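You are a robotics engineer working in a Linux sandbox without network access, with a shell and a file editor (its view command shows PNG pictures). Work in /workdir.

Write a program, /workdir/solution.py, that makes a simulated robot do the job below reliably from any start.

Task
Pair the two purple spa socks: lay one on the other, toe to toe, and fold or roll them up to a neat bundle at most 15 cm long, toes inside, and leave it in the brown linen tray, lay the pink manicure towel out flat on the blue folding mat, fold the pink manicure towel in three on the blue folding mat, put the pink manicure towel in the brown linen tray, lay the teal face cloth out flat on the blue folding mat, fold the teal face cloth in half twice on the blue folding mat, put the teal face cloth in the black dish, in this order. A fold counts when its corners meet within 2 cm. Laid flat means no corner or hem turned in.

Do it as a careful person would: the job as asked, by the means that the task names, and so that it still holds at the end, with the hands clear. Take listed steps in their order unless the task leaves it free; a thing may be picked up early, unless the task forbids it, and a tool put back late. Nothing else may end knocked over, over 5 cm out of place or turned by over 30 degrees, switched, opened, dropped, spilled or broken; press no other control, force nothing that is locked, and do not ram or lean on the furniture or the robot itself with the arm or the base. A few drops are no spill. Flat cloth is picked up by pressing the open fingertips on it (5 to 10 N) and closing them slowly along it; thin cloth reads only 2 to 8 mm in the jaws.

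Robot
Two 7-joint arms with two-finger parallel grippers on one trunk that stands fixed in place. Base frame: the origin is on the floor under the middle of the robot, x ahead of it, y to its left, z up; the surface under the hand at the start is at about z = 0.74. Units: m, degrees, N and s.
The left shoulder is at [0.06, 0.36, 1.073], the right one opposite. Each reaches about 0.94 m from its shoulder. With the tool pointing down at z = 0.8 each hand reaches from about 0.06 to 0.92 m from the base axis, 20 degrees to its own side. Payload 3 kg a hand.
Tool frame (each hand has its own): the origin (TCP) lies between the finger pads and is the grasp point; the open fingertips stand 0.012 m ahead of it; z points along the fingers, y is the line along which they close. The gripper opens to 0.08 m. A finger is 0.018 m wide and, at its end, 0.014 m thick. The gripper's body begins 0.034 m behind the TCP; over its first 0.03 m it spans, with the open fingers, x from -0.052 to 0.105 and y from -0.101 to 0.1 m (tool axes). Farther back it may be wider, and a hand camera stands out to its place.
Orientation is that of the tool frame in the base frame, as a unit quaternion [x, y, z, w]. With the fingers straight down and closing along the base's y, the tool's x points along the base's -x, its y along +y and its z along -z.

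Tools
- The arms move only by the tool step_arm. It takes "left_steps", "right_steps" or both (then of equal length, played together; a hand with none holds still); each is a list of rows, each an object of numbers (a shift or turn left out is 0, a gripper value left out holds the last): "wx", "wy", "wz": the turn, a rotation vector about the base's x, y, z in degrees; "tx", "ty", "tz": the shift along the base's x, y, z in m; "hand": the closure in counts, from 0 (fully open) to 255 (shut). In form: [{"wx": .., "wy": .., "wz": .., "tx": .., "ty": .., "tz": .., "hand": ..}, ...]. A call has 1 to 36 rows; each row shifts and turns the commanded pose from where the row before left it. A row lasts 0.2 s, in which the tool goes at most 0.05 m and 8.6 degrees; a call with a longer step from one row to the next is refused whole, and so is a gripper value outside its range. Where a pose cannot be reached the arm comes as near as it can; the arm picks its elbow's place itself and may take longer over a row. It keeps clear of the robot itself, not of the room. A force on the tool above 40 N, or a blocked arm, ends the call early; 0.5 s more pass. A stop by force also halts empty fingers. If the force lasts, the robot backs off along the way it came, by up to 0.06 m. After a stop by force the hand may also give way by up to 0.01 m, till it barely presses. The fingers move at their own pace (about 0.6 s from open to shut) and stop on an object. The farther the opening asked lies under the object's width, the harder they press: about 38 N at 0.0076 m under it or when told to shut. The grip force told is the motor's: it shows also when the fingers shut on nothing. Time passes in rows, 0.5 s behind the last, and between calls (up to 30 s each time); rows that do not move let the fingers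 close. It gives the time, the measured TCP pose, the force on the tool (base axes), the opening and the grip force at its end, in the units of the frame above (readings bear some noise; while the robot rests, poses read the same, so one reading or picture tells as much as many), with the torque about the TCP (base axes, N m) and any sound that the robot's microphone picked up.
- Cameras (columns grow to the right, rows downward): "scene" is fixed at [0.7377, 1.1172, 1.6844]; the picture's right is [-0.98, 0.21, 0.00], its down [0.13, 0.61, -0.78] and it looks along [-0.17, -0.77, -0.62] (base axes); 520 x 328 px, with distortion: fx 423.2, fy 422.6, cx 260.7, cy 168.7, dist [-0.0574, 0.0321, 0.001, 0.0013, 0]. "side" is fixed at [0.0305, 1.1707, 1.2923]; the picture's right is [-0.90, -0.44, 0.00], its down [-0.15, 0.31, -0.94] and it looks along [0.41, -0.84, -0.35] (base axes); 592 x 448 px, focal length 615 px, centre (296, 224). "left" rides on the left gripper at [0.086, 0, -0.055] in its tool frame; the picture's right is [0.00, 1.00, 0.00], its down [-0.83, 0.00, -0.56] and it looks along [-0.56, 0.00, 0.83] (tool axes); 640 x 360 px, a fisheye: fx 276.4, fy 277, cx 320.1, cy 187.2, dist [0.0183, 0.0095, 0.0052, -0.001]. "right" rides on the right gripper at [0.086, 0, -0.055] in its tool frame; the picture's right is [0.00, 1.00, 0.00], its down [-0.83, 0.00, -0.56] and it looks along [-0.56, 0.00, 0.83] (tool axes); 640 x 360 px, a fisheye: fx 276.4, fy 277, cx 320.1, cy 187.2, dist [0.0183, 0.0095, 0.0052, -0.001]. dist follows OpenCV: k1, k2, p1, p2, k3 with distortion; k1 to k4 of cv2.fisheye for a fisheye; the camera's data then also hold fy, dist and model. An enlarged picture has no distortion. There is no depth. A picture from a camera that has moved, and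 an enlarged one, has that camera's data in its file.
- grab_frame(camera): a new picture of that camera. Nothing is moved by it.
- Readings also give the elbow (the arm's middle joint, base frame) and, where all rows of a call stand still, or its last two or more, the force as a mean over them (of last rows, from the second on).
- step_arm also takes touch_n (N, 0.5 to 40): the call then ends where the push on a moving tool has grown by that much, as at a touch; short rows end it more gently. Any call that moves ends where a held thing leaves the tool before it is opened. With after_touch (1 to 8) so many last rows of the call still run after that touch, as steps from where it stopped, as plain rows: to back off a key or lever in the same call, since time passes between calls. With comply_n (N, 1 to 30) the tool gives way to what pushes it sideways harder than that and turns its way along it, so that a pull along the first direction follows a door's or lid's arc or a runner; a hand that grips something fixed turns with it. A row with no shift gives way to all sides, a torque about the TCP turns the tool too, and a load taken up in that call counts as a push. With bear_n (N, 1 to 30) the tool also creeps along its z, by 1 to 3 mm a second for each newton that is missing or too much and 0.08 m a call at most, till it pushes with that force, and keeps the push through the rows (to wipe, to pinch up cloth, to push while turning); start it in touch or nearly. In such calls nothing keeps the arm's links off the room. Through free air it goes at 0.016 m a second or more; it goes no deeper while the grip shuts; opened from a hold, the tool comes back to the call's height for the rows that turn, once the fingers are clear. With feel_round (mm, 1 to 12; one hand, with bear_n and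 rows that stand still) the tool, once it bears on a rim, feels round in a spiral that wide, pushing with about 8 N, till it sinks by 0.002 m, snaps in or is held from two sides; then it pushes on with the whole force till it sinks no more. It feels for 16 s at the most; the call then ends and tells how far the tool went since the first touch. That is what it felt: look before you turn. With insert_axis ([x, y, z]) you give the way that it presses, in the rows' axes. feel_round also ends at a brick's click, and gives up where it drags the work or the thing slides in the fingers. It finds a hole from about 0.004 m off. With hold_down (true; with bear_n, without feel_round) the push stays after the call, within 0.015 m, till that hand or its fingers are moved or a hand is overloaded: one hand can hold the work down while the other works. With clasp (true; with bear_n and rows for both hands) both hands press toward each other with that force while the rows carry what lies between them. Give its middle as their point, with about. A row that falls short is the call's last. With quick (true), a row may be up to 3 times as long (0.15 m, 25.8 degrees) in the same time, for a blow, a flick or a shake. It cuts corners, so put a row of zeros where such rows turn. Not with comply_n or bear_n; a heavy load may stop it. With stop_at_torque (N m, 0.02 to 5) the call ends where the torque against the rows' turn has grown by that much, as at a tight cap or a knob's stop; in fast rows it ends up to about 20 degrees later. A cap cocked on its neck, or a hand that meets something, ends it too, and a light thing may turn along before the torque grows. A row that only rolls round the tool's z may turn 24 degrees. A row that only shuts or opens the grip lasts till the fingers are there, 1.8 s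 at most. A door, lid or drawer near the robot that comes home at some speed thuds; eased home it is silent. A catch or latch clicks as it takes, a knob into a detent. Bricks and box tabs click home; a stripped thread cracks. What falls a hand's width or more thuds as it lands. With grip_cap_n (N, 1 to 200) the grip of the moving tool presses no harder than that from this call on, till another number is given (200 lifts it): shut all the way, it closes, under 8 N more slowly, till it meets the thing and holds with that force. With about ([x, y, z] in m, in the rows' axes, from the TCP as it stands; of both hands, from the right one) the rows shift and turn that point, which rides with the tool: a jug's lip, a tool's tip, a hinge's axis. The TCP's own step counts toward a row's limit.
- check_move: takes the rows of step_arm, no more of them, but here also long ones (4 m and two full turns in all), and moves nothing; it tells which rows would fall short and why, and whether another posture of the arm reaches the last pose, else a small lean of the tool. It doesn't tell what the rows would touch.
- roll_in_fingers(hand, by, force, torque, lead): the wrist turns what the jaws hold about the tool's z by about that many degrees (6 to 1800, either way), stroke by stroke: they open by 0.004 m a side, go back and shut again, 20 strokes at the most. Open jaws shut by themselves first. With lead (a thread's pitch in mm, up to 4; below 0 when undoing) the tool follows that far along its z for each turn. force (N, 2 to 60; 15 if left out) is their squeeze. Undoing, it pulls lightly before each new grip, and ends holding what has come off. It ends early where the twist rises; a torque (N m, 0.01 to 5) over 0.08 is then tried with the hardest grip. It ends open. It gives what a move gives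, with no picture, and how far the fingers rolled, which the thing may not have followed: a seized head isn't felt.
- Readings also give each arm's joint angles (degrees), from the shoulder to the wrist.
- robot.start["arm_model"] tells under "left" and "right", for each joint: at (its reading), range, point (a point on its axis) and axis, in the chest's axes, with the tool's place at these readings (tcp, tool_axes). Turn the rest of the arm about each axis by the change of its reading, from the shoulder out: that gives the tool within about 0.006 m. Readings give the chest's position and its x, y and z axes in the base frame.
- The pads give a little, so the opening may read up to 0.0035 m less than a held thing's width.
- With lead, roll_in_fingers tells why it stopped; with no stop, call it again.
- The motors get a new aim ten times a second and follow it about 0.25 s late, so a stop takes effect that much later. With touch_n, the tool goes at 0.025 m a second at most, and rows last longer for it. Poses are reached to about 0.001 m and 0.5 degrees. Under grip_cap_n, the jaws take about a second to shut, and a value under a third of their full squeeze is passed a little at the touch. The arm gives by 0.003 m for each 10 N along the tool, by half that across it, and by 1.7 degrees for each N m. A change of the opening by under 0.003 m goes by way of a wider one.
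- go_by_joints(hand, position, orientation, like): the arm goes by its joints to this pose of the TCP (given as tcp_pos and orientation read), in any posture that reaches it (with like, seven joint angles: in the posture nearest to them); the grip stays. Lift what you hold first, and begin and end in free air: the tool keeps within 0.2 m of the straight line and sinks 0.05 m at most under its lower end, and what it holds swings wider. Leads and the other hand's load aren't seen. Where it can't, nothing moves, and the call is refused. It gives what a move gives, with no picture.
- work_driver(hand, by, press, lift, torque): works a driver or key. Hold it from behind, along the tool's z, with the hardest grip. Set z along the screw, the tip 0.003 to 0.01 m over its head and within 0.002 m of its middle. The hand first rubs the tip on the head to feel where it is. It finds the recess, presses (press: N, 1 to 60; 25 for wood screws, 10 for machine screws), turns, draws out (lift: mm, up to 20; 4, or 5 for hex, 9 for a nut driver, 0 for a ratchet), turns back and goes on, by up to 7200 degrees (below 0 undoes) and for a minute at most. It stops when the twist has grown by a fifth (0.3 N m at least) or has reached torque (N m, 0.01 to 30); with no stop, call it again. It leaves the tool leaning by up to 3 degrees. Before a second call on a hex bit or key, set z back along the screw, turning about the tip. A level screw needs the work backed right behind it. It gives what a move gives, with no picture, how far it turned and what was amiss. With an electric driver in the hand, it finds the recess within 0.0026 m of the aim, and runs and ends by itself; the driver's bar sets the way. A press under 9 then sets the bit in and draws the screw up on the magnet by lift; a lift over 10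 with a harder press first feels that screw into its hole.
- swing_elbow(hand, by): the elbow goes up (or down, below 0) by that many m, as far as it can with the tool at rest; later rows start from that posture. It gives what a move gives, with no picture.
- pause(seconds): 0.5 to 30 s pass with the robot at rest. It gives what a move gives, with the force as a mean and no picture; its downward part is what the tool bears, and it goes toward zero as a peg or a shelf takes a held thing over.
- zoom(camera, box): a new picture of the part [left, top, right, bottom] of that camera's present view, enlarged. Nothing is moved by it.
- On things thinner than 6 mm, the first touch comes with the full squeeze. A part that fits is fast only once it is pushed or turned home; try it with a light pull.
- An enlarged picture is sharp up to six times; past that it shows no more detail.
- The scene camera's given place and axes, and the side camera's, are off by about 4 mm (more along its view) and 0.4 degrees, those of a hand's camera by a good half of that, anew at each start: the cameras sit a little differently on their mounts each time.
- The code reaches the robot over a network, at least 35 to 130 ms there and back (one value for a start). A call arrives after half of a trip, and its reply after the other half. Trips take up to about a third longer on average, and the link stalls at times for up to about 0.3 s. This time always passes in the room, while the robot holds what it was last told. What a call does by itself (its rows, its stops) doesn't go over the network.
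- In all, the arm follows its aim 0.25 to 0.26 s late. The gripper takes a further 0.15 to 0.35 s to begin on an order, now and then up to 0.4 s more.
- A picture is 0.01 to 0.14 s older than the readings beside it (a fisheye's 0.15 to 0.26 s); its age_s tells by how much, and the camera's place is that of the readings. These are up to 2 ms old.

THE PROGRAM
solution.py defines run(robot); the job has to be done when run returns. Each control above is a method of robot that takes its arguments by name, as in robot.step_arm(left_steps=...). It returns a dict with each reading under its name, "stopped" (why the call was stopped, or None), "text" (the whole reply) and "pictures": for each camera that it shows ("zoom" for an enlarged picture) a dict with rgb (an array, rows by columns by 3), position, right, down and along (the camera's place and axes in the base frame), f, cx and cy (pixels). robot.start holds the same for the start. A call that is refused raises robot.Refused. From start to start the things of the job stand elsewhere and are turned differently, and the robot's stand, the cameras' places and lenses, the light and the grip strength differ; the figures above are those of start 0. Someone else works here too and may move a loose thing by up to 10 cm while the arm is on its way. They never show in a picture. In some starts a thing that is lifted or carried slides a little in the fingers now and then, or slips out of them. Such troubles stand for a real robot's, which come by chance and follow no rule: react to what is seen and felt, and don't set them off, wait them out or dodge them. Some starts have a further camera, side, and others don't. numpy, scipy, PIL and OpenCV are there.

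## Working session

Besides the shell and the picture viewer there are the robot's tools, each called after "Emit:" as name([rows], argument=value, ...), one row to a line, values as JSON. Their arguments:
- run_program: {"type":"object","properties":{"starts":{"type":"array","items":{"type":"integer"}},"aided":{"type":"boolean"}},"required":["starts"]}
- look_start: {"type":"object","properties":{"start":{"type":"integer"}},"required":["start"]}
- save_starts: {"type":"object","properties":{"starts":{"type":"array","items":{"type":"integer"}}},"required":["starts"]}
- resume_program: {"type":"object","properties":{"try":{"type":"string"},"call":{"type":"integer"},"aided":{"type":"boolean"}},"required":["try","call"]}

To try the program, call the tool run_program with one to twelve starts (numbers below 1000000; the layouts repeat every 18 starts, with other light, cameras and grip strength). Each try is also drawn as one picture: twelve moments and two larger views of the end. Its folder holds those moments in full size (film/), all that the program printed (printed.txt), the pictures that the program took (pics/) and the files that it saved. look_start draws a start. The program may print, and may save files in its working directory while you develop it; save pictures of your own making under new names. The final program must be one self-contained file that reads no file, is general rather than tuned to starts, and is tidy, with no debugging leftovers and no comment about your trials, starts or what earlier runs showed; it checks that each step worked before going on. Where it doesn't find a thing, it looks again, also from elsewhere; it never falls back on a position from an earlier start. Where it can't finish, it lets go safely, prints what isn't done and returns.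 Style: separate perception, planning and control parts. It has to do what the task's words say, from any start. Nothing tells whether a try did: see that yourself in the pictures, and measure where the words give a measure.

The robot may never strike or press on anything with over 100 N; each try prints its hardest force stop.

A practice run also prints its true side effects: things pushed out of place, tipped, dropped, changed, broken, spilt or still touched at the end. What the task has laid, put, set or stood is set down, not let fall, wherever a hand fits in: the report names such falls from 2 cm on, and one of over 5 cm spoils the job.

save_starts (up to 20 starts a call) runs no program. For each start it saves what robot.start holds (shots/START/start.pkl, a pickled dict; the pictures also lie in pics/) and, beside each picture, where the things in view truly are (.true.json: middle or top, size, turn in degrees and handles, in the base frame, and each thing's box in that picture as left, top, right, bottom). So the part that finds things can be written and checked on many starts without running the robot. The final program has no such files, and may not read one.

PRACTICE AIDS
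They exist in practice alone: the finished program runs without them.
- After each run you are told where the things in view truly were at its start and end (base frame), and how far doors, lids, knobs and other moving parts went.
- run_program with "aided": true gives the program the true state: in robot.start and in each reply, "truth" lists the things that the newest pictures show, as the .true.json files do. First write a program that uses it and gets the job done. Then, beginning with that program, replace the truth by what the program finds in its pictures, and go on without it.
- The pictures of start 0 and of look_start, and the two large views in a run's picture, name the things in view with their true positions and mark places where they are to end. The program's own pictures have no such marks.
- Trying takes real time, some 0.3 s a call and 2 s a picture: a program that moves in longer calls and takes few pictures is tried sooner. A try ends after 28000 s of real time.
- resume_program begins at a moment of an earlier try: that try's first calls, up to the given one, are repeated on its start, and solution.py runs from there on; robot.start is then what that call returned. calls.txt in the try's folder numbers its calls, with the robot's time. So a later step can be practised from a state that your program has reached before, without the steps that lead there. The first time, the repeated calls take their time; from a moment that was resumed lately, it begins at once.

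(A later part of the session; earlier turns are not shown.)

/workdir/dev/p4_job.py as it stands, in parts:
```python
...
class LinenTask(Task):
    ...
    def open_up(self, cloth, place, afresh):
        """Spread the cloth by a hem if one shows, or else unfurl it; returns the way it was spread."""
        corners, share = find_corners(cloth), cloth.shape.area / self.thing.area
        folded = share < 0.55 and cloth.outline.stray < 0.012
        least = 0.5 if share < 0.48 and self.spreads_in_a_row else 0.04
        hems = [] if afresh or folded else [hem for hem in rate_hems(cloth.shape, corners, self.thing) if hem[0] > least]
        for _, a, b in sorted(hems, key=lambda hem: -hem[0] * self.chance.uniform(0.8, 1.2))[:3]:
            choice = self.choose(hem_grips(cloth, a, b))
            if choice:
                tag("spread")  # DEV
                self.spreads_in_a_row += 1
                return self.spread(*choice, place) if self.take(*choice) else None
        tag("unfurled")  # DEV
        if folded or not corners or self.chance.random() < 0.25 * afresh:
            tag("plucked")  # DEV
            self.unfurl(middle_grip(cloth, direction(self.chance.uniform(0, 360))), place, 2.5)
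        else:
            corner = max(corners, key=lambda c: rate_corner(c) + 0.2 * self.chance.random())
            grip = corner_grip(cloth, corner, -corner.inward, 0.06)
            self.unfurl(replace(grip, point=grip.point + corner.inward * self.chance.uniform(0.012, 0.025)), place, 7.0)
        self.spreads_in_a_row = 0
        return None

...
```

Emit:
run_program(starts=[30,31,32,33,34,35,36,37,38,39,40,41], aided=true)

```text
start 30: the program ran to its end; ended at 1151 s after 713 calls; force stops 0; side effects: none; picture: runs/017_start30/film.png
truly, at the start (base frame, m): brown linen tray top [0.425, -0.495, 0.744], turned -90.0 degrees; purple spa sock middle [0.471, 0.394, 0.743]; purple spa sock middle [0.47, 0.269, 0.743]; pink manicure towel middle [0.77, 0.108, 0.763]; blue folding mat top [0.43, -0.08, 0.743], turned -90.0 degrees; teal face cloth middle [0.763, -0.182, 0.757]; black dish top [0.756, -0.463, 0.744], turned -158.0 degrees; brown linen tray middle [0.425, -0.495, 0.755], turned -90.0 degrees
truly, at the end (base frame, m): brown linen tray top [0.425, -0.495, 0.744], turned -90.0 degrees; purple spa sock middle [0.386, -0.442, 0.768]; purple spa sock middle [0.385, -0.437, 0.765]; pink manicure towel middle [0.489, -0.503, 0.754]; blue folding mat top [0.43, -0.08, 0.743], turned -90.0 degrees; teal face cloth middle [0.757, -0.481, 0.758]; black dish top [0.756, -0.463, 0.744], turned -158.0 degrees; brown linen tray middle [0.425, -0.495, 0.755], turned -90.0 degrees
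The job is done.

start 31: the program ran to its end; ended at 1132 s after 692 calls; force stops 0; side effects: none; picture: runs/017_start31/film.png
truly, at the start (base frame, m): brown linen tray top [0.481, -0.552, 0.744], turned -92.0 degrees; purple spa sock middle [0.521, 0.394, 0.743]; purple spa sock middle [0.52, 0.269, 0.743]; pink manicure towel middle [0.761, 0.093, 0.763]; blue folding mat top [0.48, -0.08, 0.743], turned -90.0 degrees; teal face cloth middle [0.771, -0.164, 0.757]; black dish top [0.843, -0.431, 0.744], turned -9.0 degrees; brown linen tray middle [0.481, -0.552, 0.755], turned -92.0 degrees
truly, at the end (base frame, m): brown linen tray top [0.481, -0.552, 0.744], turned -92.0 degrees; purple spa sock middle [0.521, 0.394, 0.743]; purple spa sock middle [0.52, 0.269, 0.743]; pink manicure towel middle [0.761, 0.092, 0.761]; blue folding mat top [0.48, -0.08, 0.743], turned -90.0 degrees; teal face cloth middle [0.838, -0.439, 0.756]; black dish top [0.843, -0.431, 0.744], turned -9.0 degrees; brown linen tray middle [0.481, -0.552, 0.755], turned -92.0 degrees

start 32: the program ran to its end; ended at 729 s after 438 calls; force stops 0; side effects: none; picture: runs/017_start32/film.png
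truly, at the start (base frame, m): brown linen tray top [0.437, -0.453, 0.744], turned -4.0 degrees; purple spa sock middle [0.471, 0.444, 0.743]; purple spa sock middle [0.47, 0.319, 0.743]; pink manicure towel middle [0.711, 0.143, 0.763]; blue folding mat top [0.43, -0.03, 0.743], turned -90.0 degrees; teal face cloth middle [0.741, -0.096, 0.756]; black dish top [0.772, -0.437, 0.744], turned -63.0 degrees; brown linen tray middle [0.437, -0.453, 0.755], turned -4.0 degrees
truly, at the end (base frame, m): brown linen tray top [0.437, -0.453, 0.744], turned -4.0 degrees; purple spa sock middle [0.4, -0.394, 0.769]; purple spa sock middle [0.399, -0.385, 0.767]; pink manicure towel middle [0.5, -0.454, 0.754]; blue folding mat top [0.43, -0.03, 0.743], turned -90.0 degrees; teal face cloth middle [0.771, -0.447, 0.756]; black dish top [0.772, -0.437, 0.744], turned -63.0 degrees; brown linen tray middle [0.437, -0.453, 0.755], turned -4.0 degrees
The job is done.

start 33: the program ran to its end; ended at 1289 s after 823 calls; force stops 0; side effects: none; picture: runs/017_start33/film.png
truly, at the start (base frame, m): brown linen tray top [0.475, -0.495, 0.744], turned -90.0 degrees; purple spa sock middle [0.521, 0.394, 0.743]; purple spa sock middle [0.52, 0.269, 0.743]; pink manicure towel middle [0.761, 0.093, 0.763]; blue folding mat top [0.48, -0.08, 0.743], turned -90.0 degrees; teal face cloth middle [0.745, -0.145, 0.757]; black dish top [0.836, -0.426, 0.744], turned 90.0 degrees; brown linen tray middle [0.475, -0.495, 0.755], turned -90.0 degrees
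truly, at the end (base frame, m): brown linen tray top [0.475, -0.495, 0.744], turned -90.0 degrees; purple spa sock middle [0.521, 0.394, 0.743]; purple spa sock middle [0.52, 0.269, 0.743]; pink manicure towel middle [0.761, 0.092, 0.759]; blue folding mat top [0.48, -0.08, 0.743], turned -90.0 degrees; teal face cloth middle [0.828, -0.443, 0.757]; black dish top [0.836, -0.427, 0.744], turned 90.0 degrees; brown linen tray middle [0.475, -0.495, 0.755], turned -90.0 degrees

start 34: the program ran to its end; ended at 669 s after 408 calls; force stops 0; side effects: none; picture: runs/017_start34/film.png
truly, at the start (base frame, m): brown linen tray top [0.475, -0.495, 0.744], turned -90.0 degrees; purple spa sock middle [0.521, 0.394, 0.743]; purple spa sock middle [0.52, 0.269, 0.743]; pink manicure towel middle [0.761, 0.093, 0.763]; blue folding mat top [0.48, -0.08, 0.743], turned -90.0 degrees; teal face cloth middle [0.768, -0.136, 0.757]; black dish top [0.778, -0.363, 0.744], turned 98.0 degrees; brown linen tray middle [0.475, -0.495, 0.755], turned -90.0 degrees; black dish middle [0.778, -0.363, 0.752], turned 98.0 degrees
truly, at the end (base frame, m): brown linen tray top [0.475, -0.495, 0.744], turned -90.0 degrees; purple spa sock middle [0.419, -0.434, 0.77]; purple spa sock middle [0.416, -0.432, 0.767]; pink manicure towel middle [0.545, -0.495, 0.755]; blue folding mat top [0.48, -0.08, 0.743], turned -90.0 degrees; teal face cloth middle [0.776, -0.371, 0.758]; black dish top [0.778, -0.363, 0.744], turned 98.0 degrees; brown linen tray middle [0.475, -0.495, 0.755], turned -90.0 degrees
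The job is done.

start 35: the program ran to its end; ended at 1303 s after 833 calls; force stops 0; side effects: none; picture: runs/017_start35/film.png
truly, at the start (base frame, m): brown linen tray top [0.425, -0.495, 0.744], turned -90.0 degrees; purple spa sock middle [0.471, 0.394, 0.743]; purple spa sock middle [0.469, 0.269, 0.743]; pink manicure towel middle [0.758, 0.119, 0.761]; blue folding mat top [0.43, -0.08, 0.743], turned -90.0 degrees; teal face cloth middle [0.72, -0.129, 0.756]; black dish top [0.739, -0.41, 0.744], turned -70.0 degrees; brown linen tray middle [0.425, -0.495, 0.755], turned -90.0 degrees; black dish middle [0.739, -0.41, 0.752], turned -70.0 degrees
truly, at the end (base frame, m): brown linen tray top [0.425, -0.495, 0.744], turned -90.0 degrees; purple spa sock middle [0.471, 0.394, 0.743]; purple spa sock middle [0.469, 0.269, 0.743]; pink manicure towel middle [0.758, 0.119, 0.761]; blue folding mat top [0.43, -0.08, 0.743], turned -90.0 degrees; teal face cloth middle [0.446, -0.005, 0.746]; black dish top [0.739, -0.41, 0.744], turned -70.0 degrees; black dish middle [0.739, -0.41, 0.752], turned -70.0 degrees; brown linen tray middle [0.425, -0.495, 0.755], turned -90.0 degrees

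start 36: the program ran to its end; ended at 1107 s after 663 calls; force stops 0; side effects: none; picture: runs/017_start36/film.png
truly, at the start (base frame, m): brown linen tray top [0.469, -0.494, 0.744], turned 6.0 degrees; purple spa sock middle [0.521, 0.444, 0.743]; purple spa sock middle [0.52, 0.319, 0.743]; pink manicure towel middle [0.761, 0.143, 0.763]; blue folding mat top [0.48, -0.03, 0.743], turned -90.0 degrees; teal face cloth middle [0.805, -0.108, 0.759]; black dish top [0.798, -0.37, 0.744], turned 60.0 degrees; black dish middle [0.798, -0.37, 0.752], turned 60.0 degrees; brown linen tray middle [0.469, -0.494, 0.755], turned 6.0 degrees
truly, at the end (base frame, m): brown linen tray top [0.469, -0.494, 0.744], turned 6.0 degrees; purple spa sock middle [0.431, -0.437, 0.766]; purple spa sock middle [0.422, -0.431, 0.766]; pink manicure towel middle [0.527, -0.479, 0.757]; blue folding mat top [0.48, -0.03, 0.743], turned -90.0 degrees; teal face cloth middle [0.791, -0.372, 0.757]; black dish top [0.798, -0.37, 0.744], turned 60.0 degrees; brown linen tray middle [0.469, -0.494, 0.755], turned 6.0 degrees
The job is done.

start 37: the program ran to its end; ended at 1030 s after 664 calls; force stops 1, the hardest at 40 N; side effects: none; picture: runs/017_start37/film.png
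truly, at the start (base frame, m): brown linen tray top [0.425, -0.445, 0.744], turned -90.0 degrees; purple spa sock middle [0.471, 0.444, 0.743]; purple spa sock middle [0.469, 0.319, 0.743]; pink manicure towel middle [0.711, 0.144, 0.763]; blue folding mat top [0.43, -0.03, 0.743], turned -90.0 degrees; teal face cloth middle [0.704, -0.082, 0.758]; black dish top [0.79, -0.332, 0.744], turned 136.0 degrees; brown linen tray middle [0.425, -0.445, 0.755], turned -90.0 degrees; black dish middle [0.79, -0.332, 0.752], turned 136.0 degrees
truly, at the end (base frame, m): brown linen tray top [0.425, -0.445, 0.744], turned -90.0 degrees; purple spa sock middle [0.471, 0.444, 0.743]; purple spa sock middle [0.469, 0.319, 0.743]; pink manicure towel middle [0.711, 0.144, 0.763]; blue folding mat top [0.43, -0.03, 0.743], turned -90.0 degrees; teal face cloth middle [0.795, -0.354, 0.757]; black dish top [0.79, -0.332, 0.744], turned 137.0 degrees; brown linen tray middle [0.425, -0.445, 0.755], turned -90.0 degrees

start 38: the program ran to its end; ended at 662 s after 408 calls; force stops 0; side effects: none; picture: runs/017_start38/film.png
truly, at the start (base frame, m): brown linen tray top [0.457, -0.391, 0.744], turned -179.0 degrees; purple spa sock middle [0.521, 0.494, 0.743]; purple spa sock middle [0.519, 0.369, 0.743]; pink manicure towel middle [0.818, 0.236, 0.762]; blue folding mat top [0.48, 0.02, 0.743], turned -90.0 degrees; teal face cloth middle [0.793, -0.073, 0.757]; black dish top [0.815, -0.354, 0.744], turned -90.0 degrees; brown linen tray middle [0.457, -0.391, 0.755], turned -179.0 degrees
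truly, at the end (base frame, m): brown linen tray top [0.457, -0.391, 0.744], turned -179.0 degrees; purple spa sock middle [0.417, -0.335, 0.768]; purple spa sock middle [0.416, -0.328, 0.767]; pink manicure towel middle [0.515, -0.39, 0.754]; blue folding mat top [0.48, 0.02, 0.743], turned -90.0 degrees; teal face cloth middle [0.81, -0.351, 0.759]; black dish top [0.815, -0.354, 0.744], turned -90.0 degrees; brown linen tray middle [0.457, -0.391, 0.755], turned -179.0 degrees
The job is done.

start 39: the program ran to its end; ended at 1204 s after 762 calls; force stops 0; side effects: none; picture: runs/017_start39/film.png
truly, at the start (base frame, m): brown linen tray top [0.425, -0.545, 0.744], turned -90.0 degrees; purple spa sock middle [0.471, 0.344, 0.743]; purple spa sock middle [0.47, 0.219, 0.743]; pink manicure towel middle [0.711, 0.043, 0.763]; blue folding mat top [0.43, -0.13, 0.743], turned -90.0 degrees; teal face cloth middle [0.718, -0.186, 0.757]; black dish top [0.782, -0.42, 0.744], turned 93.0 degrees; brown linen tray middle [0.425, -0.545, 0.755], turned -90.0 degrees
truly, at the end (base frame, m): brown linen tray top [0.425, -0.545, 0.744], turned -90.0 degrees; purple spa sock middle [0.471, 0.344, 0.743]; purple spa sock middle [0.47, 0.219, 0.743]; pink manicure towel middle [0.711, 0.044, 0.76]; blue folding mat top [0.43, -0.13, 0.743], turned -90.0 degrees; teal face cloth middle [0.777, -0.425, 0.76]; black dish top [0.782, -0.42, 0.744], turned 93.0 degrees; brown linen tray middle [0.425, -0.545, 0.755], turned -90.0 degrees

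start 40: the program ran to its end; ended at 822 s after 505 calls; force stops 0; side effects: none; picture: runs/017_start40/film.png
truly, at the start (base frame, m): brown linen tray top [0.425, -0.445, 0.744], turned -90.0 degrees; purple spa sock middle [0.471, 0.444, 0.743]; purple spa sock middle [0.47, 0.319, 0.743]; pink manicure towel middle [0.711, 0.143, 0.763]; blue folding mat top [0.43, -0.03, 0.743], turned -90.0 degrees; teal face cloth middle [0.725, -0.109, 0.759]; black dish top [0.751, -0.37, 0.744], turned -158.0 degrees; black dish middle [0.751, -0.37, 0.752], turned -158.0 degrees; brown linen tray middle [0.425, -0.445, 0.755], turned -90.0 degrees
truly, at the end (base frame, m): brown linen tray top [0.425, -0.445, 0.744], turned -90.0 degrees; purple spa sock middle [0.367, -0.385, 0.768]; purple spa sock middle [0.363, -0.377, 0.767]; pink manicure towel middle [0.492, -0.445, 0.754]; blue folding mat top [0.43, -0.03, 0.743], turned -90.0 degrees; teal face cloth middle [0.75, -0.379, 0.756]; black dish top [0.751, -0.37, 0.744], turned -158.0 degrees; brown linen tray middle [0.425, -0.445, 0.755], turned -90.0 degrees
The job is done.

start 41: the program ran to its end; ended at 1307 s after 816 calls; force stops 0; side effects: none; picture: runs/017_start41/film.png
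truly, at the start (base frame, m): brown linen tray top [0.425, -0.445, 0.744], turned -90.0 degrees; purple spa sock middle [0.471, 0.444, 0.743]; purple spa sock middle [0.47, 0.319, 0.743]; pink manicure towel middle [0.711, 0.143, 0.763]; blue folding mat top [0.43, -0.03, 0.743], turned -90.0 degrees; teal face cloth middle [0.73, -0.115, 0.758]; black dish top [0.754, -0.412, 0.744], turned -109.0 degrees; brown linen tray middle [0.425, -0.445, 0.755], turned -90.0 degrees; black dish middle [0.754, -0.412, 0.752], turned -109.0 degrees
truly, at the end (base frame, m): brown linen tray top [0.425, -0.445, 0.744], turned -90.0 degrees; purple spa sock middle [0.471, 0.444, 0.743]; purple spa sock middle [0.47, 0.319, 0.743]; pink manicure towel middle [0.711, 0.143, 0.763]; blue folding mat top [0.43, -0.03, 0.743], turned -90.0 degrees; teal face cloth middle [0.748, -0.415, 0.757]; black dish top [0.754, -0.412, 0.744], turned -109.0 degrees; black dish middle [0.754, -0.412, 0.752], turned -109.0 degrees; brown linen tray middle [0.425, -0.445, 0.755], turned -90.0 degrees
```

```bash
cp -r /workdir/dev /workdir/dev_017; cd /workdir/runs; for s in 30 32 34 36 38 40 31 33 35 37 39 41; do echo "== $s"; grep -h "pic .*\(pink\|teal\|purple\)_\|CYCLE\|END" 017_start$s/log.txt | sed -e 's/.*CYCLE \([0-9]\).*towbite.: \(.*\), .sweep.: \(.\), .bite1.: \(.*\)}/\n C\1 tb\2 sw\3 b\4:/' -e 's/.*pic [0-9]* \(.\)[a-z]*_\(.*\)/\1\2/' | tr '\n' ' ' | sed -e 's/ C\([0-9]\)/\n C\1/g' -e 's/unfurled/U/g; s/spread/S/g; s/stroked/k/g; s/plucked/P/g; s/nudged/n/g; s/stowed/STOW/g; s/fold/F/g; s/look/L/g; s/pairing/pr/g' -e 's/ [pt]\([USkPnFL]\)/ \1/g'; echo; done
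```

```text
== 30
ppr ppr ppr phalf phalf phalf pbundle pmoved pmoved L U S U U U S S k F n F STOW L U S S k F n F STOW L U P P S U S S S U S F n n F STOW L [1151|4520s] END 
== 32
ppr ppr ppr phalf phalf phalf pbundle pmoved pmoved L U S U U S S F n F n STOW L U S S F F STOW L [729|3302s] END 
== 34
ppr ppr ppr phalf pbundle pmoved pmoved L U S S k F F STOW L U U S U S S S F F STOW L [669|3113s] END 
== 36
ppr ppr ppr phalf pbundle pmoved pmoved L U S U U S S S S U S U S U S S S F n F n STOW L U U S S k S F n F n n STOW L [1107|4387s] END 
== 38
ppr ppr ppr phalf pbundle pmoved pmoved L U U S S k S F n F STOW L U S k F F n STOW L [662|3004s] END 
== 40
ppr ppr ppr phalf phalf pbundle pmoved pmoved L U S U S S S S k F F STOW L U P S S k F F n n n STOW L [822|3514s] END 
== 31
 
 C0 tb0.05 sw1 b0.055: L U U S k F F STOW L  
 C1 tb0.06 sw0 b0.045: L U U S U P U S U U S U S S k F F STOW L  
 C2 tb0.05 sw0 b0.055: L U S S k F F n STOW L  
 C3 tb0.06 sw1 b0.045: L S S F F n STOW [1132|3662s] END 
== 33
 
 C0 tb0.06 sw0 b0.045: L U S S F F F n n n n STOW L U U S P S U U S S S k F n F n n STOW L  
 C1 tb0.05 sw0 b0.055: L U S U S S F F n n STOW L U P S U U S S F F n STOW [1289|4253s] END 
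== 35
 
 C0 tb0.05 sw0 b0.045: L U S S F n F STOW L  
 C1 tb0.06 sw1 b0.055: L S S F n F F n n STOW L  
 C2 tb0.05 sw1 b0.045: L U S U S S S S U S S S S F F n n STOW L P S k k F F F STOW L U U S U S     note('CYCLE',cycle,dict(V)); t.perform(); note('RESULT done',_D['T']) [1303|4131s] END 
== 37
 
 C0 tb0.06 sw0 b0.045: L U S S k F F n STOW L  
 C1 tb0.05 sw0 b0.055: L U S S F F STOW L  
 C2 tb0.06 sw1 b0.045: L U S k F n F STOW L  
 C3 tb0.05 sw1 b0.055: L U U S U S S S S S F n F n STOW [1030|3341s] END 
== 39
 
 C0 tb0.05 sw0 b0.045: L U U S S k F F n F STOW L  
 C1 tb0.06 sw1 b0.055: L U S P S S S S F n F n STOW L  
 C2 tb0.05 sw1 b0.045: L U S U S U S S S F F n n STOW L U P S S F F STOW [1204|3828s] END 
== 41
 
 C0 tb0.06 sw1 b0.055: L U S S k F F n STOW L  
 C1 tb0.05 sw1 b0.045: L P P S S S P S U S S k F F n n STOW L  
 C2 tb0.06 sw0 b0.055: L U U S S k F F n STOW L U P S P U S U S k F F n n     note('CYCLE',cycle,dict(V)); t.perform(); note('RESULT done',_D['T']) [1307|4190s] END 
```

```bash
cd /workdir/runs; grep "stopped:\|lag\|no option\|out of reach\|cut off\|by joints\|twisted\|Trace\|check \|Unfinished" 017_*/log.txt | cut -c1-260 | sed 's/017_start//; s/.log.txt//' | head -70
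```

```text
30:[116|714s] twisted left 0.155 [87.4, 35.2, -95.4, 105.1, 29.6, 102.1, -15.6]
30:[120|718s] by joints left [16.6, 1.7, -7.9, 107.1, 3.8, 93.2, 8.2] 0.0
30:[424|2673s] twisted right 0.272 [-124.2, 64.0, 124.2, 143.6, -48.1, 87.1, -3.4]
30:[430|2681s] by joints right [16.5, -35.8, -28.8, 147.3, -18.2, 66.3, -29.7] 0.102
30:[778|3568s] cut off
30:[830|3687s] twisted left 0.089 [-97.6, -33.4, 124.7, 82.5, 37.3, 98.0, 25.9]
30:[834|3690s] by joints left [20.0, 24.5, 27.0, 84.8, 4.9, 88.3, 45.8] 0.035
30:[863|3791s] twisted left 0.083 [-99.6, -31.9, 127.9, 82.7, 35.1, 97.3, 26.6]
30:[868|3795s] by joints left [19.3, 24.7, 27.7, 84.5, 4.4, 88.9, 45.6] 0.039
30:[942|4031s] twisted left 0.122 [-90.4, -43.1, 108.8, 81.2, 48.2, 104.7, 20.0]
30:[946|4035s] by joints left [19.7, 24.5, 27.2, 84.7, 5.0, 88.6, 45.6] 0.038
31:[562|2066s] twisted left 0.066 [-113.6, -36.5, 137.7, 70.8, 33.6, 100.9, 26.6]
31:[568|2074s] by joints left [30.2, 30.5, 11.3, 72.5, 8.5, 94.4, 40.3] 0.017
31:[568|2074s] twisted right 0.192 [-140.7, 47.4, 132.9, 146.0, -34.3, 73.6, -16.0]
31:[574|2082s] by joints right [20.1, -37.2, -31.9, 147.4, -20.5, 66.5, -28.1] 0.117
31:[606|2178s] twisted right 0.257 [-127.9, 59.7, 125.6, 144.1, -44.8, 83.5, -6.6]
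31:[612|2184s] by joints right [20.0, -37.2, -32.0, 147.1, -20.1, 67.0, -28.4] 0.114
31:[790|2851s] twisted left 0.065 [-113.2, -36.7, 137.2, 71.1, 33.8, 100.8, 26.2]
31:[795|2855s] by joints left [30.1, 30.6, 11.3, 72.4, 8.2, 94.3, 39.8] 0.017
31:[795|2855s] twisted right 0.201 [-139.4, 48.4, 132.1, 145.6, -35.1, 74.8, -15.1]
31:[801|2861s] by joints right [20.3, -37.2, -32.2, 147.1, -20.4, 67.1, -28.1] 0.117
31:[1037|3455s] twisted right 0.195 [-140.8, 47.5, 133.0, 145.9, -33.9, 74.0, -16.4]
31:[1044|3460s] by joints right [20.0, -37.3, -31.8, 147.3, -20.2, 67.1, -28.3] 0.114
32:[96|514s] twisted left 0.039 [93.3, -7.8, -85.6, 105.3, -4.4, 97.3, 9.5]
32:[100|518s] by joints left [30.4, -0.3, -26.5, 105.2, 1.4, 97.2, 3.9] 0.001
32:[121|665s] twisted left 0.018 [118.0, -4.0, -112.6, 107.2, -1.5, 93.4, 6.3]
32:[125|670s] by joints left [18.5, 1.8, -14.9, 107.1, 1.7, 93.5, 3.0] 0.0
32:[206|1636s] cut off
32:[210|1646s] cut off
32:[282|1930s] twisted right 0.119 [127.7, 37.8, -146.9, 147.3, 21.2, 67.1, -63.6]
32:[287|1937s] by joints right [24.2, -38.7, -35.2, 147.1, -23.2, 68.1, -25.7] 0.129
32:[382|2305s] cut off
32:[510|2730s] twisted left 0.133 [161.3, -37.3, -109.5, 95.7, -17.5, 85.8, 55.5]
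32:[514|2734s] by joints left [29.3, 17.6, 8.8, 96.1, 10.9, 84.4, 35.3] 0.012
32:[632|3086s] twisted left 0.105 [-89.8, -32.0, 113.1, 91.1, 37.5, 98.1, 19.3]
32:[637|3090s] by joints left [27.9, 16.3, 11.4, 93.8, 11.1, 87.5, 37.3] 0.011
32:[713|3277s] twisted right 0.117 [-148.5, -58.1, 118.4, 72.9, 47.3, 82.2, -27.7]
32:[718|3281s] by joints right [-6.3, 40.1, 0.2, 75.3, -0.8, 71.0, -5.6] 0.001
33:[68|229s] cut off
33:[276|974s] cut off
33:[381|1342s] stopped: stopped in row 2 (right hand): the arm was blocked; the commanded pose is now the measured one
33:[465|1682s] twisted left 0.077 [-108.9, -42.8, 127.3, 66.7, 42.0, 105.0, 24.5]
33:[470|1689s] by joints left [30.7, 32.7, 12.1, 69.1, 7.9, 95.2, 41.1] 0.018
33:[470|1689s] twisted right 0.196 [-140.5, 47.8, 132.9, 146.0, -34.5, 74.1, -15.6]
33:[476|1696s] by joints right [20.0, -37.2, -31.8, 147.4, -20.3, 66.9, -27.9] 0.114
33:[510|1823s] twisted right 0.17 [115.2, 43.8, -136.9, 146.4, 29.9, 71.1, -71.3]
33:[515|1829s] by joints right [19.8, -36.9, -31.8, 147.2, -20.2, 66.8, -28.1] 0.111
33:[712|2548s] cut off
33:[871|3134s] twisted right 0.23 [-133.1, 54.1, 128.0, 145.0, -40.2, 78.6, -10.4]
33:[877|3140s] by joints right [20.2, -37.0, -32.1, 147.3, -20.1, 66.6, -27.9] 0.113
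33:[1007|3473s] cut off
33:[1193|3992s] twisted right 0.234 [-132.2, 55.2, 127.6, 145.0, -41.3, 79.5, -9.4]
33:[1199|3999s] by joints right [20.0, -37.2, -31.8, 147.4, -20.6, 66.7, -27.6] 0.111
34:[125|1001s] twisted left 0.167 [163.5, -63.6, -107.1, 83.6, -42.1, 89.3, 57.7]
34:[131|1009s] by joints left [25.6, 35.1, 7.4, 85.7, 7.4, 78.6, 29.4] 0.014
34:[224|1672s] check left hand would fall short: row 3 (row 3: the arm would meet the other arm; short by 0.025 m and 5.0 degrees; another posture of the arm reaches the l 8
34:[519|2714s] stopped: stopped in row 4 (left hand): the arm was blocked (arm near the other arm); the commanded pose is now the measured one
35:[68|252s] twisted left 0.134 [-89.3, -46.3, 105.1, 81.9, 51.4, 106.1, 17.9]
35:[72|258s] by joints left [20.0, 24.3, 26.1, 85.8, 5.3, 87.8, 45.0] 0.037
35:[72|258s] twisted right 0.228 [-133.7, 53.6, 128.4, 145.0, -39.7, 78.4, -11.1]
35:[78|267s] by joints right [23.4, -38.5, -35.0, 147.0, -22.3, 67.9, -26.7] 0.131
35:[303|1050s] twisted right 0.195 [-140.5, 47.8, 132.8, 145.7, -34.3, 74.2, -16.1]
35:[309|1060s] by joints right [23.5, -38.7, -34.9, 147.0, -22.5, 67.8, -26.4] 0.127
35:[475|1637s] cut off
35:[539|1875s] twisted left 0.11 [-93.3, -38.6, 115.6, 82.7, 43.1, 100.9, 21.8]
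35:[543|1880s] by joints left [20.0, 24.5, 26.1, 85.4, 5.1, 88.1, 44.8] 0.037
35:[628|2200s] twisted left 0.077 [-101.8, -30.5, 131.1, 83.9, 33.5, 95.7, 27.2]
35:[632|2224s] by joints left [19.9, 24.2, 26.1, 85.6, 5.6, 87.9, 44.8] 0.036
35:[663|2332s] twisted right 0.198 [-140.1, 48.2, 132.5, 146.0, -34.6, 74.1, -15.7]
35:[669|2339s] by joints right [23.6, -38.9, -34.8, 147.4, -22.9, 67.5, -25.8] 0.127
```

```bash
cd /workdir/runs; grep "stopped:\|lag\|no option\|out of reach\|Trace\|check \|Unfinished" 017_*/log.txt | cut -c1-220 | sed 's/017_start//; s/.log.txt//'; echo; grep -c twisted 017_*/log.txt | tr '\n' ' '; echo; grep "FLAP\|stowed \[\|CYCLE\|FULL" 017_start3[0-5]/log.txt | sed 's/017_start//; s/.log.txt//; s/|[0-9]*s//; s/top 0.*//; s/\.0,/,/g; s/\.0\]/]/g' | cut -c1-150
```

```text
33:[381|1342s] stopped: stopped in row 2 (right hand): the arm was blocked; the commanded pose is now the measured one
34:[224|1672s] check left hand would fall short: row 3 (row 3: the arm would meet the other arm; short by 0.025 m and 5.0 degrees; another posture of the arm reaches the l 8
34:[519|2714s] stopped: stopped in row 4 (left hand): the arm was blocked (arm near the other arm); the commanded pose is now the measured one
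35:[1303|4131s] Traceback (most recent call last):
35:    if self.arms.state['clock']>V.get('cap',900) or time.time()-_D['t0']>V.get('wall',7000): raise Unfinished('time cap')
35:<run_path>.Unfinished: time cap
36:[236|1745s] check right hand would fall short: row 1, 2, 3, 4, 5, 6, 7, 8 (row 1: joint 6, 7 at its end (1 is at the shoulder); short by 0.045 m and 8.0 degrees; anothe 8
36:[236|1749s] check left hand would fall short: row 8, 9 (row 8: the arm would meet the other arm; short by 0.062 m and 0.0 degrees; no clear posture reaches the last pos 9
36:[236|1750s] check right hand would fall short: row 1, 2, 3, 4, 5, 6, 7, 8 (row 1: joint 3, 6 at its end (1 is at the shoulder); short by 0.103 m and 10.0 degrees; anoth 8
36:[239|1761s] lag {'left': array([-0.172, -0.016, -0.158]), 'right': array([-0.24 , -0.011, -0.193])} {'left': (array([  0.71,   0.06,   1.12, -90.  ,  22.  ,   0.  ]), 0.643), 'right': (array([ 0.71, -
36:[249|1808s] lag {'left': array([ 0.039,  0.096, -0.188]), 'right': array([ 0.078,  0.276, -0.188])} {'left': (array([  0.54,   0.07,   1.09,   0.  , -22.  ,   0.  ]), 0.59), 'right': (array([ 0.42, -0
36:[252|1816s] check right hand would fall short: row 1, 2, 3 (row 1: joint 3, 6 at its end (1 is at the shoulder); short by 0.085 m and 11.0 degrees; another posture of t 3
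36:[824|3655s] out of reach {'left': (array([  0.769 ,  -0.0892,   0.7665, -83.3276,  25.    ,   4.    ]), 0.7061675220412492)}
37:[124|410s] stopped: stopped in row 5 (left hand): the force on the tool passed its limit at 40 N (the readings are from after the stop); the commanded
37:[294|1004s] lag {'left': array([ 0.12 ,  0.109, -0.186]), 'right': array([ 0.183,  0.257, -0.171])} {'left': (array([  0.49,   0.07,   1.09,   0.  , -22.  ,   0.  ]), 0.551), 'right': (array([ 0.42, -
37:[294|1004s] check left hand would fall short: row 1, 2, 3, 4 (row 1: joint 6, 7 at its end (1 is at the shoulder); short by 0.099 m and 1.0 degrees; another posture of  4
37:[770|2659s] check right hand would fall short: row 1, 2, 3, 4, 5 (row 1: joint 3, 6 at its end (1 is at the shoulder); short by 0.1 m and 14.0 degrees; another posture  5
37:[770|2661s] check right hand would fall short: row 1, 2, 3, 4, 5, 6 (row 1: joint 6, 7 at its end (1 is at the shoulder); short by 0.026 m and 11.0 degrees; another pos 6
37:[770|2662s] check right hand would fall short: row 1, 2, 3, 4, 5, 6, 7 (row 1: joint 3, 6 at its end (1 is at the shoulder); short by 0.056 m and 26.0 degrees; another  7
37:[772|2669s] lag {'left': array([ 0.126, -0.048, -0.053]), 'right': array([-0.112, -0.243, -0.067])} {'left': (array([ 0.34,  0.16,  1.  ,  0.  , 16.  ,  8.52]), 0.257), 'right': (array([  0.53,   0.16
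37:[782|2698s] lag {'left': array([ 0.012,  0.164, -0.18 ]), 'right': array([ 0.029,  0.278, -0.183])} {'left': (array([  0.49,   0.07,   1.09,   0.  , -22.  ,   0.  ]), 0.551), 'right': (array([ 0.42, -
37:[785|2702s] check right hand would fall short: row 1, 2, 3 (row 1: joint 3, 6 at its end (1 is at the shoulder); short by 0.093 m and 14.0 degrees; another posture of t 3
41:[1008|3394s] check right hand would fall short: row 1, 2, 3, 4, 5 (row 1: joint 3, 6 at its end (1 is at the shoulder); short by 0.106 m and 12.0 degrees; another postur 5
41:[1008|3396s] check right hand would fall short: row 2, 3, 4, 5, 6 (row 2: joint 6, 7 at its end (1 is at the shoulder); short by 0.05 m and 27.0 degrees; another posture 6
41:[1008|3398s] check left hand would fall short: row 6, 7 (row 6: the arm would meet the other arm; short by 0.019 m and 0.0 degrees; no clear posture reaches the last pos 7
41:[1010|3405s] lag {'left': array([ 0.096, -0.082, -0.053]), 'right': array([-0.065, -0.218, -0.065])} {'left': (array([ 0.38,  0.16,  1.  ,  0.  , 18.17,  2.35]), 0.259), 'right': (array([  0.51,   0.1
41:[1019|3436s] lag {'left': array([ 0.014,  0.124, -0.176]), 'right': array([ 0.046,  0.279, -0.176])} {'left': (array([  0.49,   0.07,   1.09,   0.  , -22.  ,   0.  ]), 0.551), 'right': (array([ 0.42, 
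41:[1022|3439s] check right hand would fall short: row 1, 2, 3 (row 1: joint 3, 6 at its end (1 is at the shoulder); short by 0.097 m and 13.0 degrees; another posture of t 3
41:[1112|3634s] stopped: stopped in row 1 (left hand): the arm was blocked (forearm on the other arm); the commanded pose is now the measured one
41:[1114|3643s] stopped: stopped in row 3 (left hand): the arm was blocked (arm near the other arm); the commanded pose is now the measured one
41:[1115|3645s] stopped: stopped in row 1 (left hand): the arm was blocked (arm near the other arm); the commanded pose is now the measured one
41:[1116|3647s] stopped: stopped in row 1 (left hand): the arm was blocked (arm near the other arm); the commanded pose is now the measured one
41:[1307|4190s] Traceback (most recent call last):
41:    if self.arms.state['clock']>V.get('cap',900) or time.time()-_D['t0']>V.get('wall',7000): raise Unfinished('time cap')
41:<run_path>.Unfinished: time cap

017_start30/log.txt:5 017_start31/log.txt:6 017_start32/log.txt:6 017_start33/log.txt:5 017_start34/log.txt:1 017_start35/log.txt:10 017_start36/log.txt:5 017_start37/log.txt:2 017_start38/log.txt:4 017_start39/log.txt:4 017_start40/log.txt:1 017_start41/log.txt:9 
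30:[0] FULL {'cap': 1500, 'bite1': 0.055}
30:[478] FLAP 0 [[-9, -1], [3, -1]] gap 0.0155 misfit 0.0046 [ 0.0044 -0.0033  0.0035  0.0039] stray 0.0046 
30:[498] FLAP 0 [[-2, 0], [1, 0]] gap 0.0079 misfit 0.0036 [0.0018 0.0001 0.0036 0.0026] stray 0.0027 
30:[523] FLAP 1 [[-3, -1], [-2, -1]] gap 0.0033 misfit 0.0131 [ 0.0131 -0.0035 -0.0057 -0.0114] stray 0.0047 
30:[554] stowed [ 0.0022  0.0054  0.0036 -0.0065] stray 0.0039 off [ 0.0062 -0.0041]
30:[688] FLAP 0 [[-9, 2], [-15, 2]] gap 0.0186 misfit 0.0087 [ 0.0087  0.0013  0.0069 -0.0032] stray 0.0083 
30:[704] FLAP 0 [[-4, -1], [-1, -1]] gap 0.0109 misfit 0.0051 [ 0.0051 -0.0044  0.0021  0.0039] stray 0.0042 
30:[722] FLAP 1 [[-1, 7], [-3, 7]] gap 0.0135 misfit 0.0045 [-0.0038 -0.0028  0.0045  0.0035] stray 0.0033 
30:[750] stowed [-0.0067 -0.0049 -0.0016  0.0384] stray 0.0144 off [0.0111 0.001 ]
30:[1061] FLAP 0 [[-3, 3], [-15, 3]] gap 0.0194 misfit 0.0054 [0.0054 0.0003 0.0051 0.0008] stray 0.0051 
30:[1078] FLAP 0 [[-1, 3], [-12, 3]] gap 0.0165 misfit 0.0073 [0.0067 0.0006 0.0073 0.0013] stray 0.0045 
30:[1093] FLAP 0 [[-1, 1], [-6, 1]] gap 0.0119 misfit 0.0053 [ 0.0053 -0.0018  0.0035  0.0052] stray 0.0040 
30:[1111] FLAP 1 [[3, 5], [-7, 5]] gap 0.0154 misfit 0.0054 [-0.0029 -0.0009  0.0013 -0.0014] stray 0.0054 
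30:[1140] stowed [-0.0072 -0.0008 -0.0009  0.0015] stray 0.0070 off [ 0.0155 -0.0015]
31:[8] CYCLE 0 {'cap': 1300, 'towbite': 0.05, 'sweep': 1, 'bite1': 0.055}
31:[131] FLAP 0 [[5, -1], [8, -1]] gap 0.0130 misfit 0.0071 [ 0.0064 -0.0009  0.0071  0.0018] stray 0.0037 
31:[150] FLAP 1 [[-1, 6], [4, 6]] gap 0.0138 misfit 0.0062 [-0.0053  0.0062 -0.0006  0.0018] stray 0.0055 
31:[184] stowed [-0.0098 -0.0031 -0.0004  0.0079] stray 0.0150 off [-0.0095 -0.0028]
31:[213] CYCLE 1 {'cap': 1300, 'towbite': 0.06, 'sweep': 0, 'bite1': 0.045}
31:[651] FLAP 0 [[-0, 2], [-3, 2]] gap 0.0117 misfit 0.0135 [ 0.0009 -0.0004  0.0135 -0.0012] stray 0.0058 
31:[671] FLAP 1 [[-4, 6], [-3, 6]] gap 0.0165 misfit 0.0042 [-0.0042  0.0028 -0.0027 -0.0028] stray 0.0034 
31:[702] stowed [-0.0057  0.0011 -0.0023  0.0082] stray 0.0034 off [ 0.0045 -0.0029]
31:[728] CYCLE 2 {'cap': 1300, 'towbite': 0.05, 'sweep': 0, 'bite1': 0.055}
31:[876] FLAP 0 [[4, -3], [-6, -3]] gap 0.0130 misfit 0.0053 [ 0.003  -0.0009 -0.0004  0.0008] stray 0.0053 
31:[895] FLAP 1 [[5, 6], [1, 6]] gap 0.0168 misfit 0.0077 [-0.0077  0.0025  0.0019  0.0054] stray 0.0035 
31:[911] FLAP 1 [[-0, -2], [2, -2]] gap 0.0113 misfit 0.0053 [-0.0053 -0.0007 -0.0004  0.0041] stray 0.0026 
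31:[940] stowed [-0.0058  0.0003  0.0019  0.0084] stray 0.0041 off [ 0.0105 -0.0014]
31:[967] CYCLE 3 {'cap': 1300, 'towbite': 0.06, 'sweep': 1, 'bite1': 0.045}
31:[1066] FLAP 0 [[3, 5], [-2, 5]] gap 0.0142 misfit 0.0109 [ 0.0042 -0.0009  0.0109 -0.0006] stray 0.0067 
31:[1083] FLAP 1 [[-5, 7], [1, 7]] gap 0.0172 misfit 0.0091 [-0.0091  0.0067  0.0046 -0.0007] stray 0.0041 
31:[1097] FLAP 1 [[-4, -1], [1, -1]] gap 0.0146 misfit 0.0045 [-0.0045  0.0002  0.0003  0.0001] stray 0.0033 
31:[1127] stowed [ 0.0012 -0.0004 -0.0025  0.0043] stray 0.0055 off [ 0.0046 -0.0001]
32:[0] FULL {'cap': 1500, 'bite1': 0.045}
32:[444] FLAP 0 [[-14, 2], [-8, 2]] gap 0.0202 misfit 0.0088 [0.0078 0.0064 0.0009 0.0088] stray 0.0040 
32:[464] FLAP 0 [[-5, 1], [-4, 1]] gap 0.0107 misfit 0.0062 [0.0053 0.0039 0.0005 0.0062] stray 0.0037 
32:[488] FLAP 1 [[-9, 4], [-4, 4]] gap 0.0098 misfit 0.0133 [ 0.0133 -0.0073 -0.0021  0.001 ] stray 0.0050 
32:[514] FLAP 1 [[-1, 1], [-5, 1]] gap 0.0048 misfit 0.0092 [ 0.0092 -0.0042 -0.0036 -0.0014] stray 0.0046 
32:[544] stowed [0.0029 0.0023 0.0072 0.0046] stray 0.0034 off [-0.0042  0.0031]
32:[660] FLAP 0 [[0, 4], [-4, 4]] gap 0.0133 misfit 0.0111 [ 0.0079  0.0015  0.0111 -0.0029] stray 0.0039 
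32:[679] FLAP 1 [[1, -1], [7, -1]] gap 0.0120 misfit 0.0077 [ 0.0038  0.0041 -0.002  -0.0077] stray 0.0029 
32:[718] stowed [-0.0044  0.0023  0.0049  0.0059] stray 0.0031 off [ 0.0054 -0.0019]
33:[8] CYCLE 0 {'cap': 1300, 'towbite': 0.06, 'sweep': 0, 'bite1': 0.045}
33:[121] FLAP 0 [[2, -2], [1, -2]] gap 0.0109 misfit 0.0063 [-0.001   0.0003  0.0063  0.0014] stray 0.0045 
33:[153] FLAP 1 [[-17, 10], [-4, 10]] gap 0.0294 misfit 0.0073 [ 0.0073 -0.0028 -0.0048  0.0046] stray 0.0048 
33:[168] FLAP 1 [[-9, 1], [-5, 1]] gap 0.0202 misfit 0.0082 [ 0.0082 -0.0059 -0.0032  0.0054] stray 0.0049 
33:[183] FLAP 1 [[-7, -0], [-3, -0]] gap 0.0177 misfit 0.0087 [ 0.0087 -0.0058  0.0027  0.0069] stray 0.0058 
33:[197] FLAP 1 [[-6, 1], [-1, 1]] gap 0.0171 misfit 0.0086 [ 0.0086 -0.0058  0.003   0.0069] stray 0.0057 
33:[212] FLAP 1 [[-6, 1], [-1, 1]] gap 0.0170 misfit 0.0087 [ 0.0087 -0.0057  0.0027  0.0068] stray 0.0060 
33:[247] stowed [-0.0226  0.0276  0.0337  0.0288] stray 0.0166 off [ 0.0005 -0.0047]
33:[582] FLAP 0 [[14, -3], [2, -3]] gap 0.0188 misfit 0.0066 [ 0.0009  0.0034 -0.0024  0.0066] stray 0.0037 
33:[597] FLAP 0 [[1, -1], [-2, -1]] gap 0.0102 misfit 0.0048 [-0.0013 -0.0002 -0.0005  0.0002] stray 0.0048 
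33:[616] FLAP 1 [[-1, 14], [-3, 14]] gap 0.0183 misfit 0.0071 [-0.0005  0.0033  0.0049  0.0071] stray 0.0063 
33:[632] FLAP 1 [[-6, -4], [2, -4]] gap 0.0174 misfit 0.0071 [-0.0015 -0.0023  0.0061  0.0071] stray 0.0063 
33:[646] FLAP 1 [[-2, 3], [1, 3]] gap 0.0133 misfit 0.0065 [-0.002  -0.0016  0.0032  0.0063] stray 0.0065 
33:[675] stowed [0.0007 0.0016 0.0003 0.0003] stray 0.0096 off [0.0099 0.0008]
33:[706] CYCLE 1 {'cap': 1300, 'towbite': 0.05, 'sweep': 0, 'bite1': 0.055}
33:[899] FLAP 0 [[0, -0], [7, -0]] gap 0.0117 misfit 0.0050 [0.0042 0.005  0.0041 0.0026] stray 0.0031 
33:[916] FLAP 1 [[-20, -2], [-1, -2]] gap 0.0316 misfit 0.0064 [-0.0045 -0.0003 -0.0058 -0.0064] stray 0.0035 
33:[933] FLAP 1 [[-6, 3], [-0, 3]] gap 0.0169 misfit 0.0047 [-0.003  -0.0047 -0.004   0.0001] stray 0.0024 
33:[948] FLAP 1 [[-5, 1], [1, 1]] gap 0.0159 misfit 0.0049 [-0.0023 -0.0047 -0.0049  0.0016] stray 0.0026 
33:[978] stowed [0.0011 0.0029 0.0079 0.0525] stray 0.0205 off [ 0.0091 -0.0005]
33:[1220] FLAP 0 [[5, -6], [3, -6]] gap 0.0155 misfit 0.0086 [ 0.0086  0.001   0.0002 -0.0018] stray 0.0052 
33:[1239] FLAP 1 [[4, 14], [7, 14]] gap 0.0205 misfit 0.0086 [ 0.0039  0.0057 -0.0013  0.0086] stray 0.0070 
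33:[1253] FLAP 1 [[-4, -2], [6, -2]] gap 0.0150 misfit 0.0085 [ 0.0019 -0.0023  0.0046  0.0085] stray 0.0082 
33:[1283] stowed [-0.006   0.003  -0.0015  0.0108] stray 0.0092 off [0.0146 0.0027]
34:[0] FULL {'cap': 1500, 'bite1': 0.055}
34:[326] FLAP 0 [[1, 4], [-5, 4]] gap 0.0119 misfit 0.0055 [-0.0002  0.0021  0.0055 -0.0005] stray 0.0045 
34:[350] FLAP 1 [[1, -1], [8, -1]] gap 0.0083 misfit 0.0098 [ 0.0098 -0.0013 -0.0014 -0.0019] stray 0.0041 
34:[383] stowed [-0.0013  0.0014  0.0003  0.0055] stray 0.0030 off [0.0003 0.0054]
34:[608] FLAP 0 [[2, 1], [-1, 1]] gap 0.0100 misfit 0.0082 [ 0.0019 -0.0004  0.0082  0.0019] stray 0.0060 
34:[628] FLAP 1 [[-0, 4], [-0, 4]] gap 0.0121 misfit 0.0071 [-0.0071  0.003   0.0029  0.0031] stray 0.0033 
34:[657] stowed [ 0.0033 -0.0027 -0.0064 -0.0001] stray 0.0058 off [ 0.0059 -0.0018]
35:[8] CYCLE 0 {'cap': 1300, 'towbite': 0.05, 'sweep': 0, 'bite1': 0.045}
35:[133] FLAP 0 [[-3, 2], [-9, 2]] gap 0.0146 misfit 0.0106 [0.001  0.0023 0.0106 0.0014] stray 0.0069 
35:[149] FLAP 0 [[0, 0], [-2, 0]] gap 0.0095 misfit 0.0075 [0.0057 0.0024 0.0051 0.0075] stray 0.0040 
35:[167] FLAP 1 [[-4, 2], [0, 2]] gap 0.0153 misfit 0.0066 [-0.0066 -0.0005 -0.0033  0.0001] stray 0.0026 
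35:[202] stowed [-0.0092  0.0018  0.0031  0.0051] stray 0.0085 off [0.0069 0.0011]
35:[228] CYCLE 1 {'cap': 1300, 'towbite': 0.06, 'sweep': 1, 'bite1': 0.055}
35:[332] FLAP 0 [[-12, 3], [-5, 3]] gap 0.0167 misfit 0.0148 [ 0.0063  0.005   0.0148 -0.0062] stray 0.0053 
35:[350] FLAP 0 [[1, 0], [-1, 0]] gap 0.0095 misfit 0.0114 [0.0114 0.0038 0.0099 0.0005] stray 0.0047 
35:[382] FLAP 1 [[-7, -2], [-6, -2]] gap 0.0177 misfit 0.0057 [ 0.0041 -0.0042  0.0001  0.0057] stray 0.0044 
35:[397] FLAP 1 [[-6, -3], [-4, -3]] gap 0.0175 misfit 0.0066 [-0.0001 -0.002   0.002   0.0066] stray 0.0033 
35:[412] FLAP 1 [[-5, -2], [-3, -2]] gap 0.0160 misfit 0.0078 [-0.0019 -0.0025  0.0025  0.0078] stray 0.0038 
35:[441] stowed [-0.0018 -0.0033 -0.0015 -0.0076] stray 0.0057 off [0.0175 0.0014]
35:[468] CYCLE 2 {'cap': 1300, 'towbite': 0.05, 'sweep': 1, 'bite1': 0.045}
35:[875] FLAP 0 [[-4, -0], [-7, -0]] gap 0.0118 misfit 0.0116 [ 0.0031 -0.0012  0.0116 -0.001 ] stray 0.0036 
35:[895] FLAP 1 [[-11, -1], [-2, -1]] gap 0.0222 misfit 0.0037 [-0.0027  0.0006 -0.001  -0.0001] stray 0.0037 
35:[910] FLAP 1 [[-8, -0], [-2, -0]] gap 0.0187 misfit 0.0038 [-0.0023 -0.0025 -0.0001  0.003 ] stray 0.0038 
35:[926] FLAP 1 [[-2, 3], [-1, 3]] gap 0.0136 misfit 0.0051 [-0.0028 -0.002   0.0013  0.0051] stray 0.0043 
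35:[954] stowed [-0.0049  0.0075  0.0187  0.0257] stray 0.0115 off [-0.0037  0.0039]
35:[1067] FLAP 0 [[-0, 3], [-8, 3]] gap 0.0141 misfit 0.0117 [ 0.0035 -0.0042  0.0117 -0.0012] stray 0.0064 
35:[1100] FLAP 1 [[-5, 2], [-3, 2]] gap 0.0164 misfit 0.0071 [-0.001  -0.0013  0.0048  0.0071] stray 0.0056 
35:[1128] stowed [-0.0157 -0.0008  0.0132  0.0332] stray 0.0116 off [ 0.0009 -0.0013]
35:    note('CYCLE',cycle,dict(V)); t.perform(); note('RESULT done',_D['T'])
```

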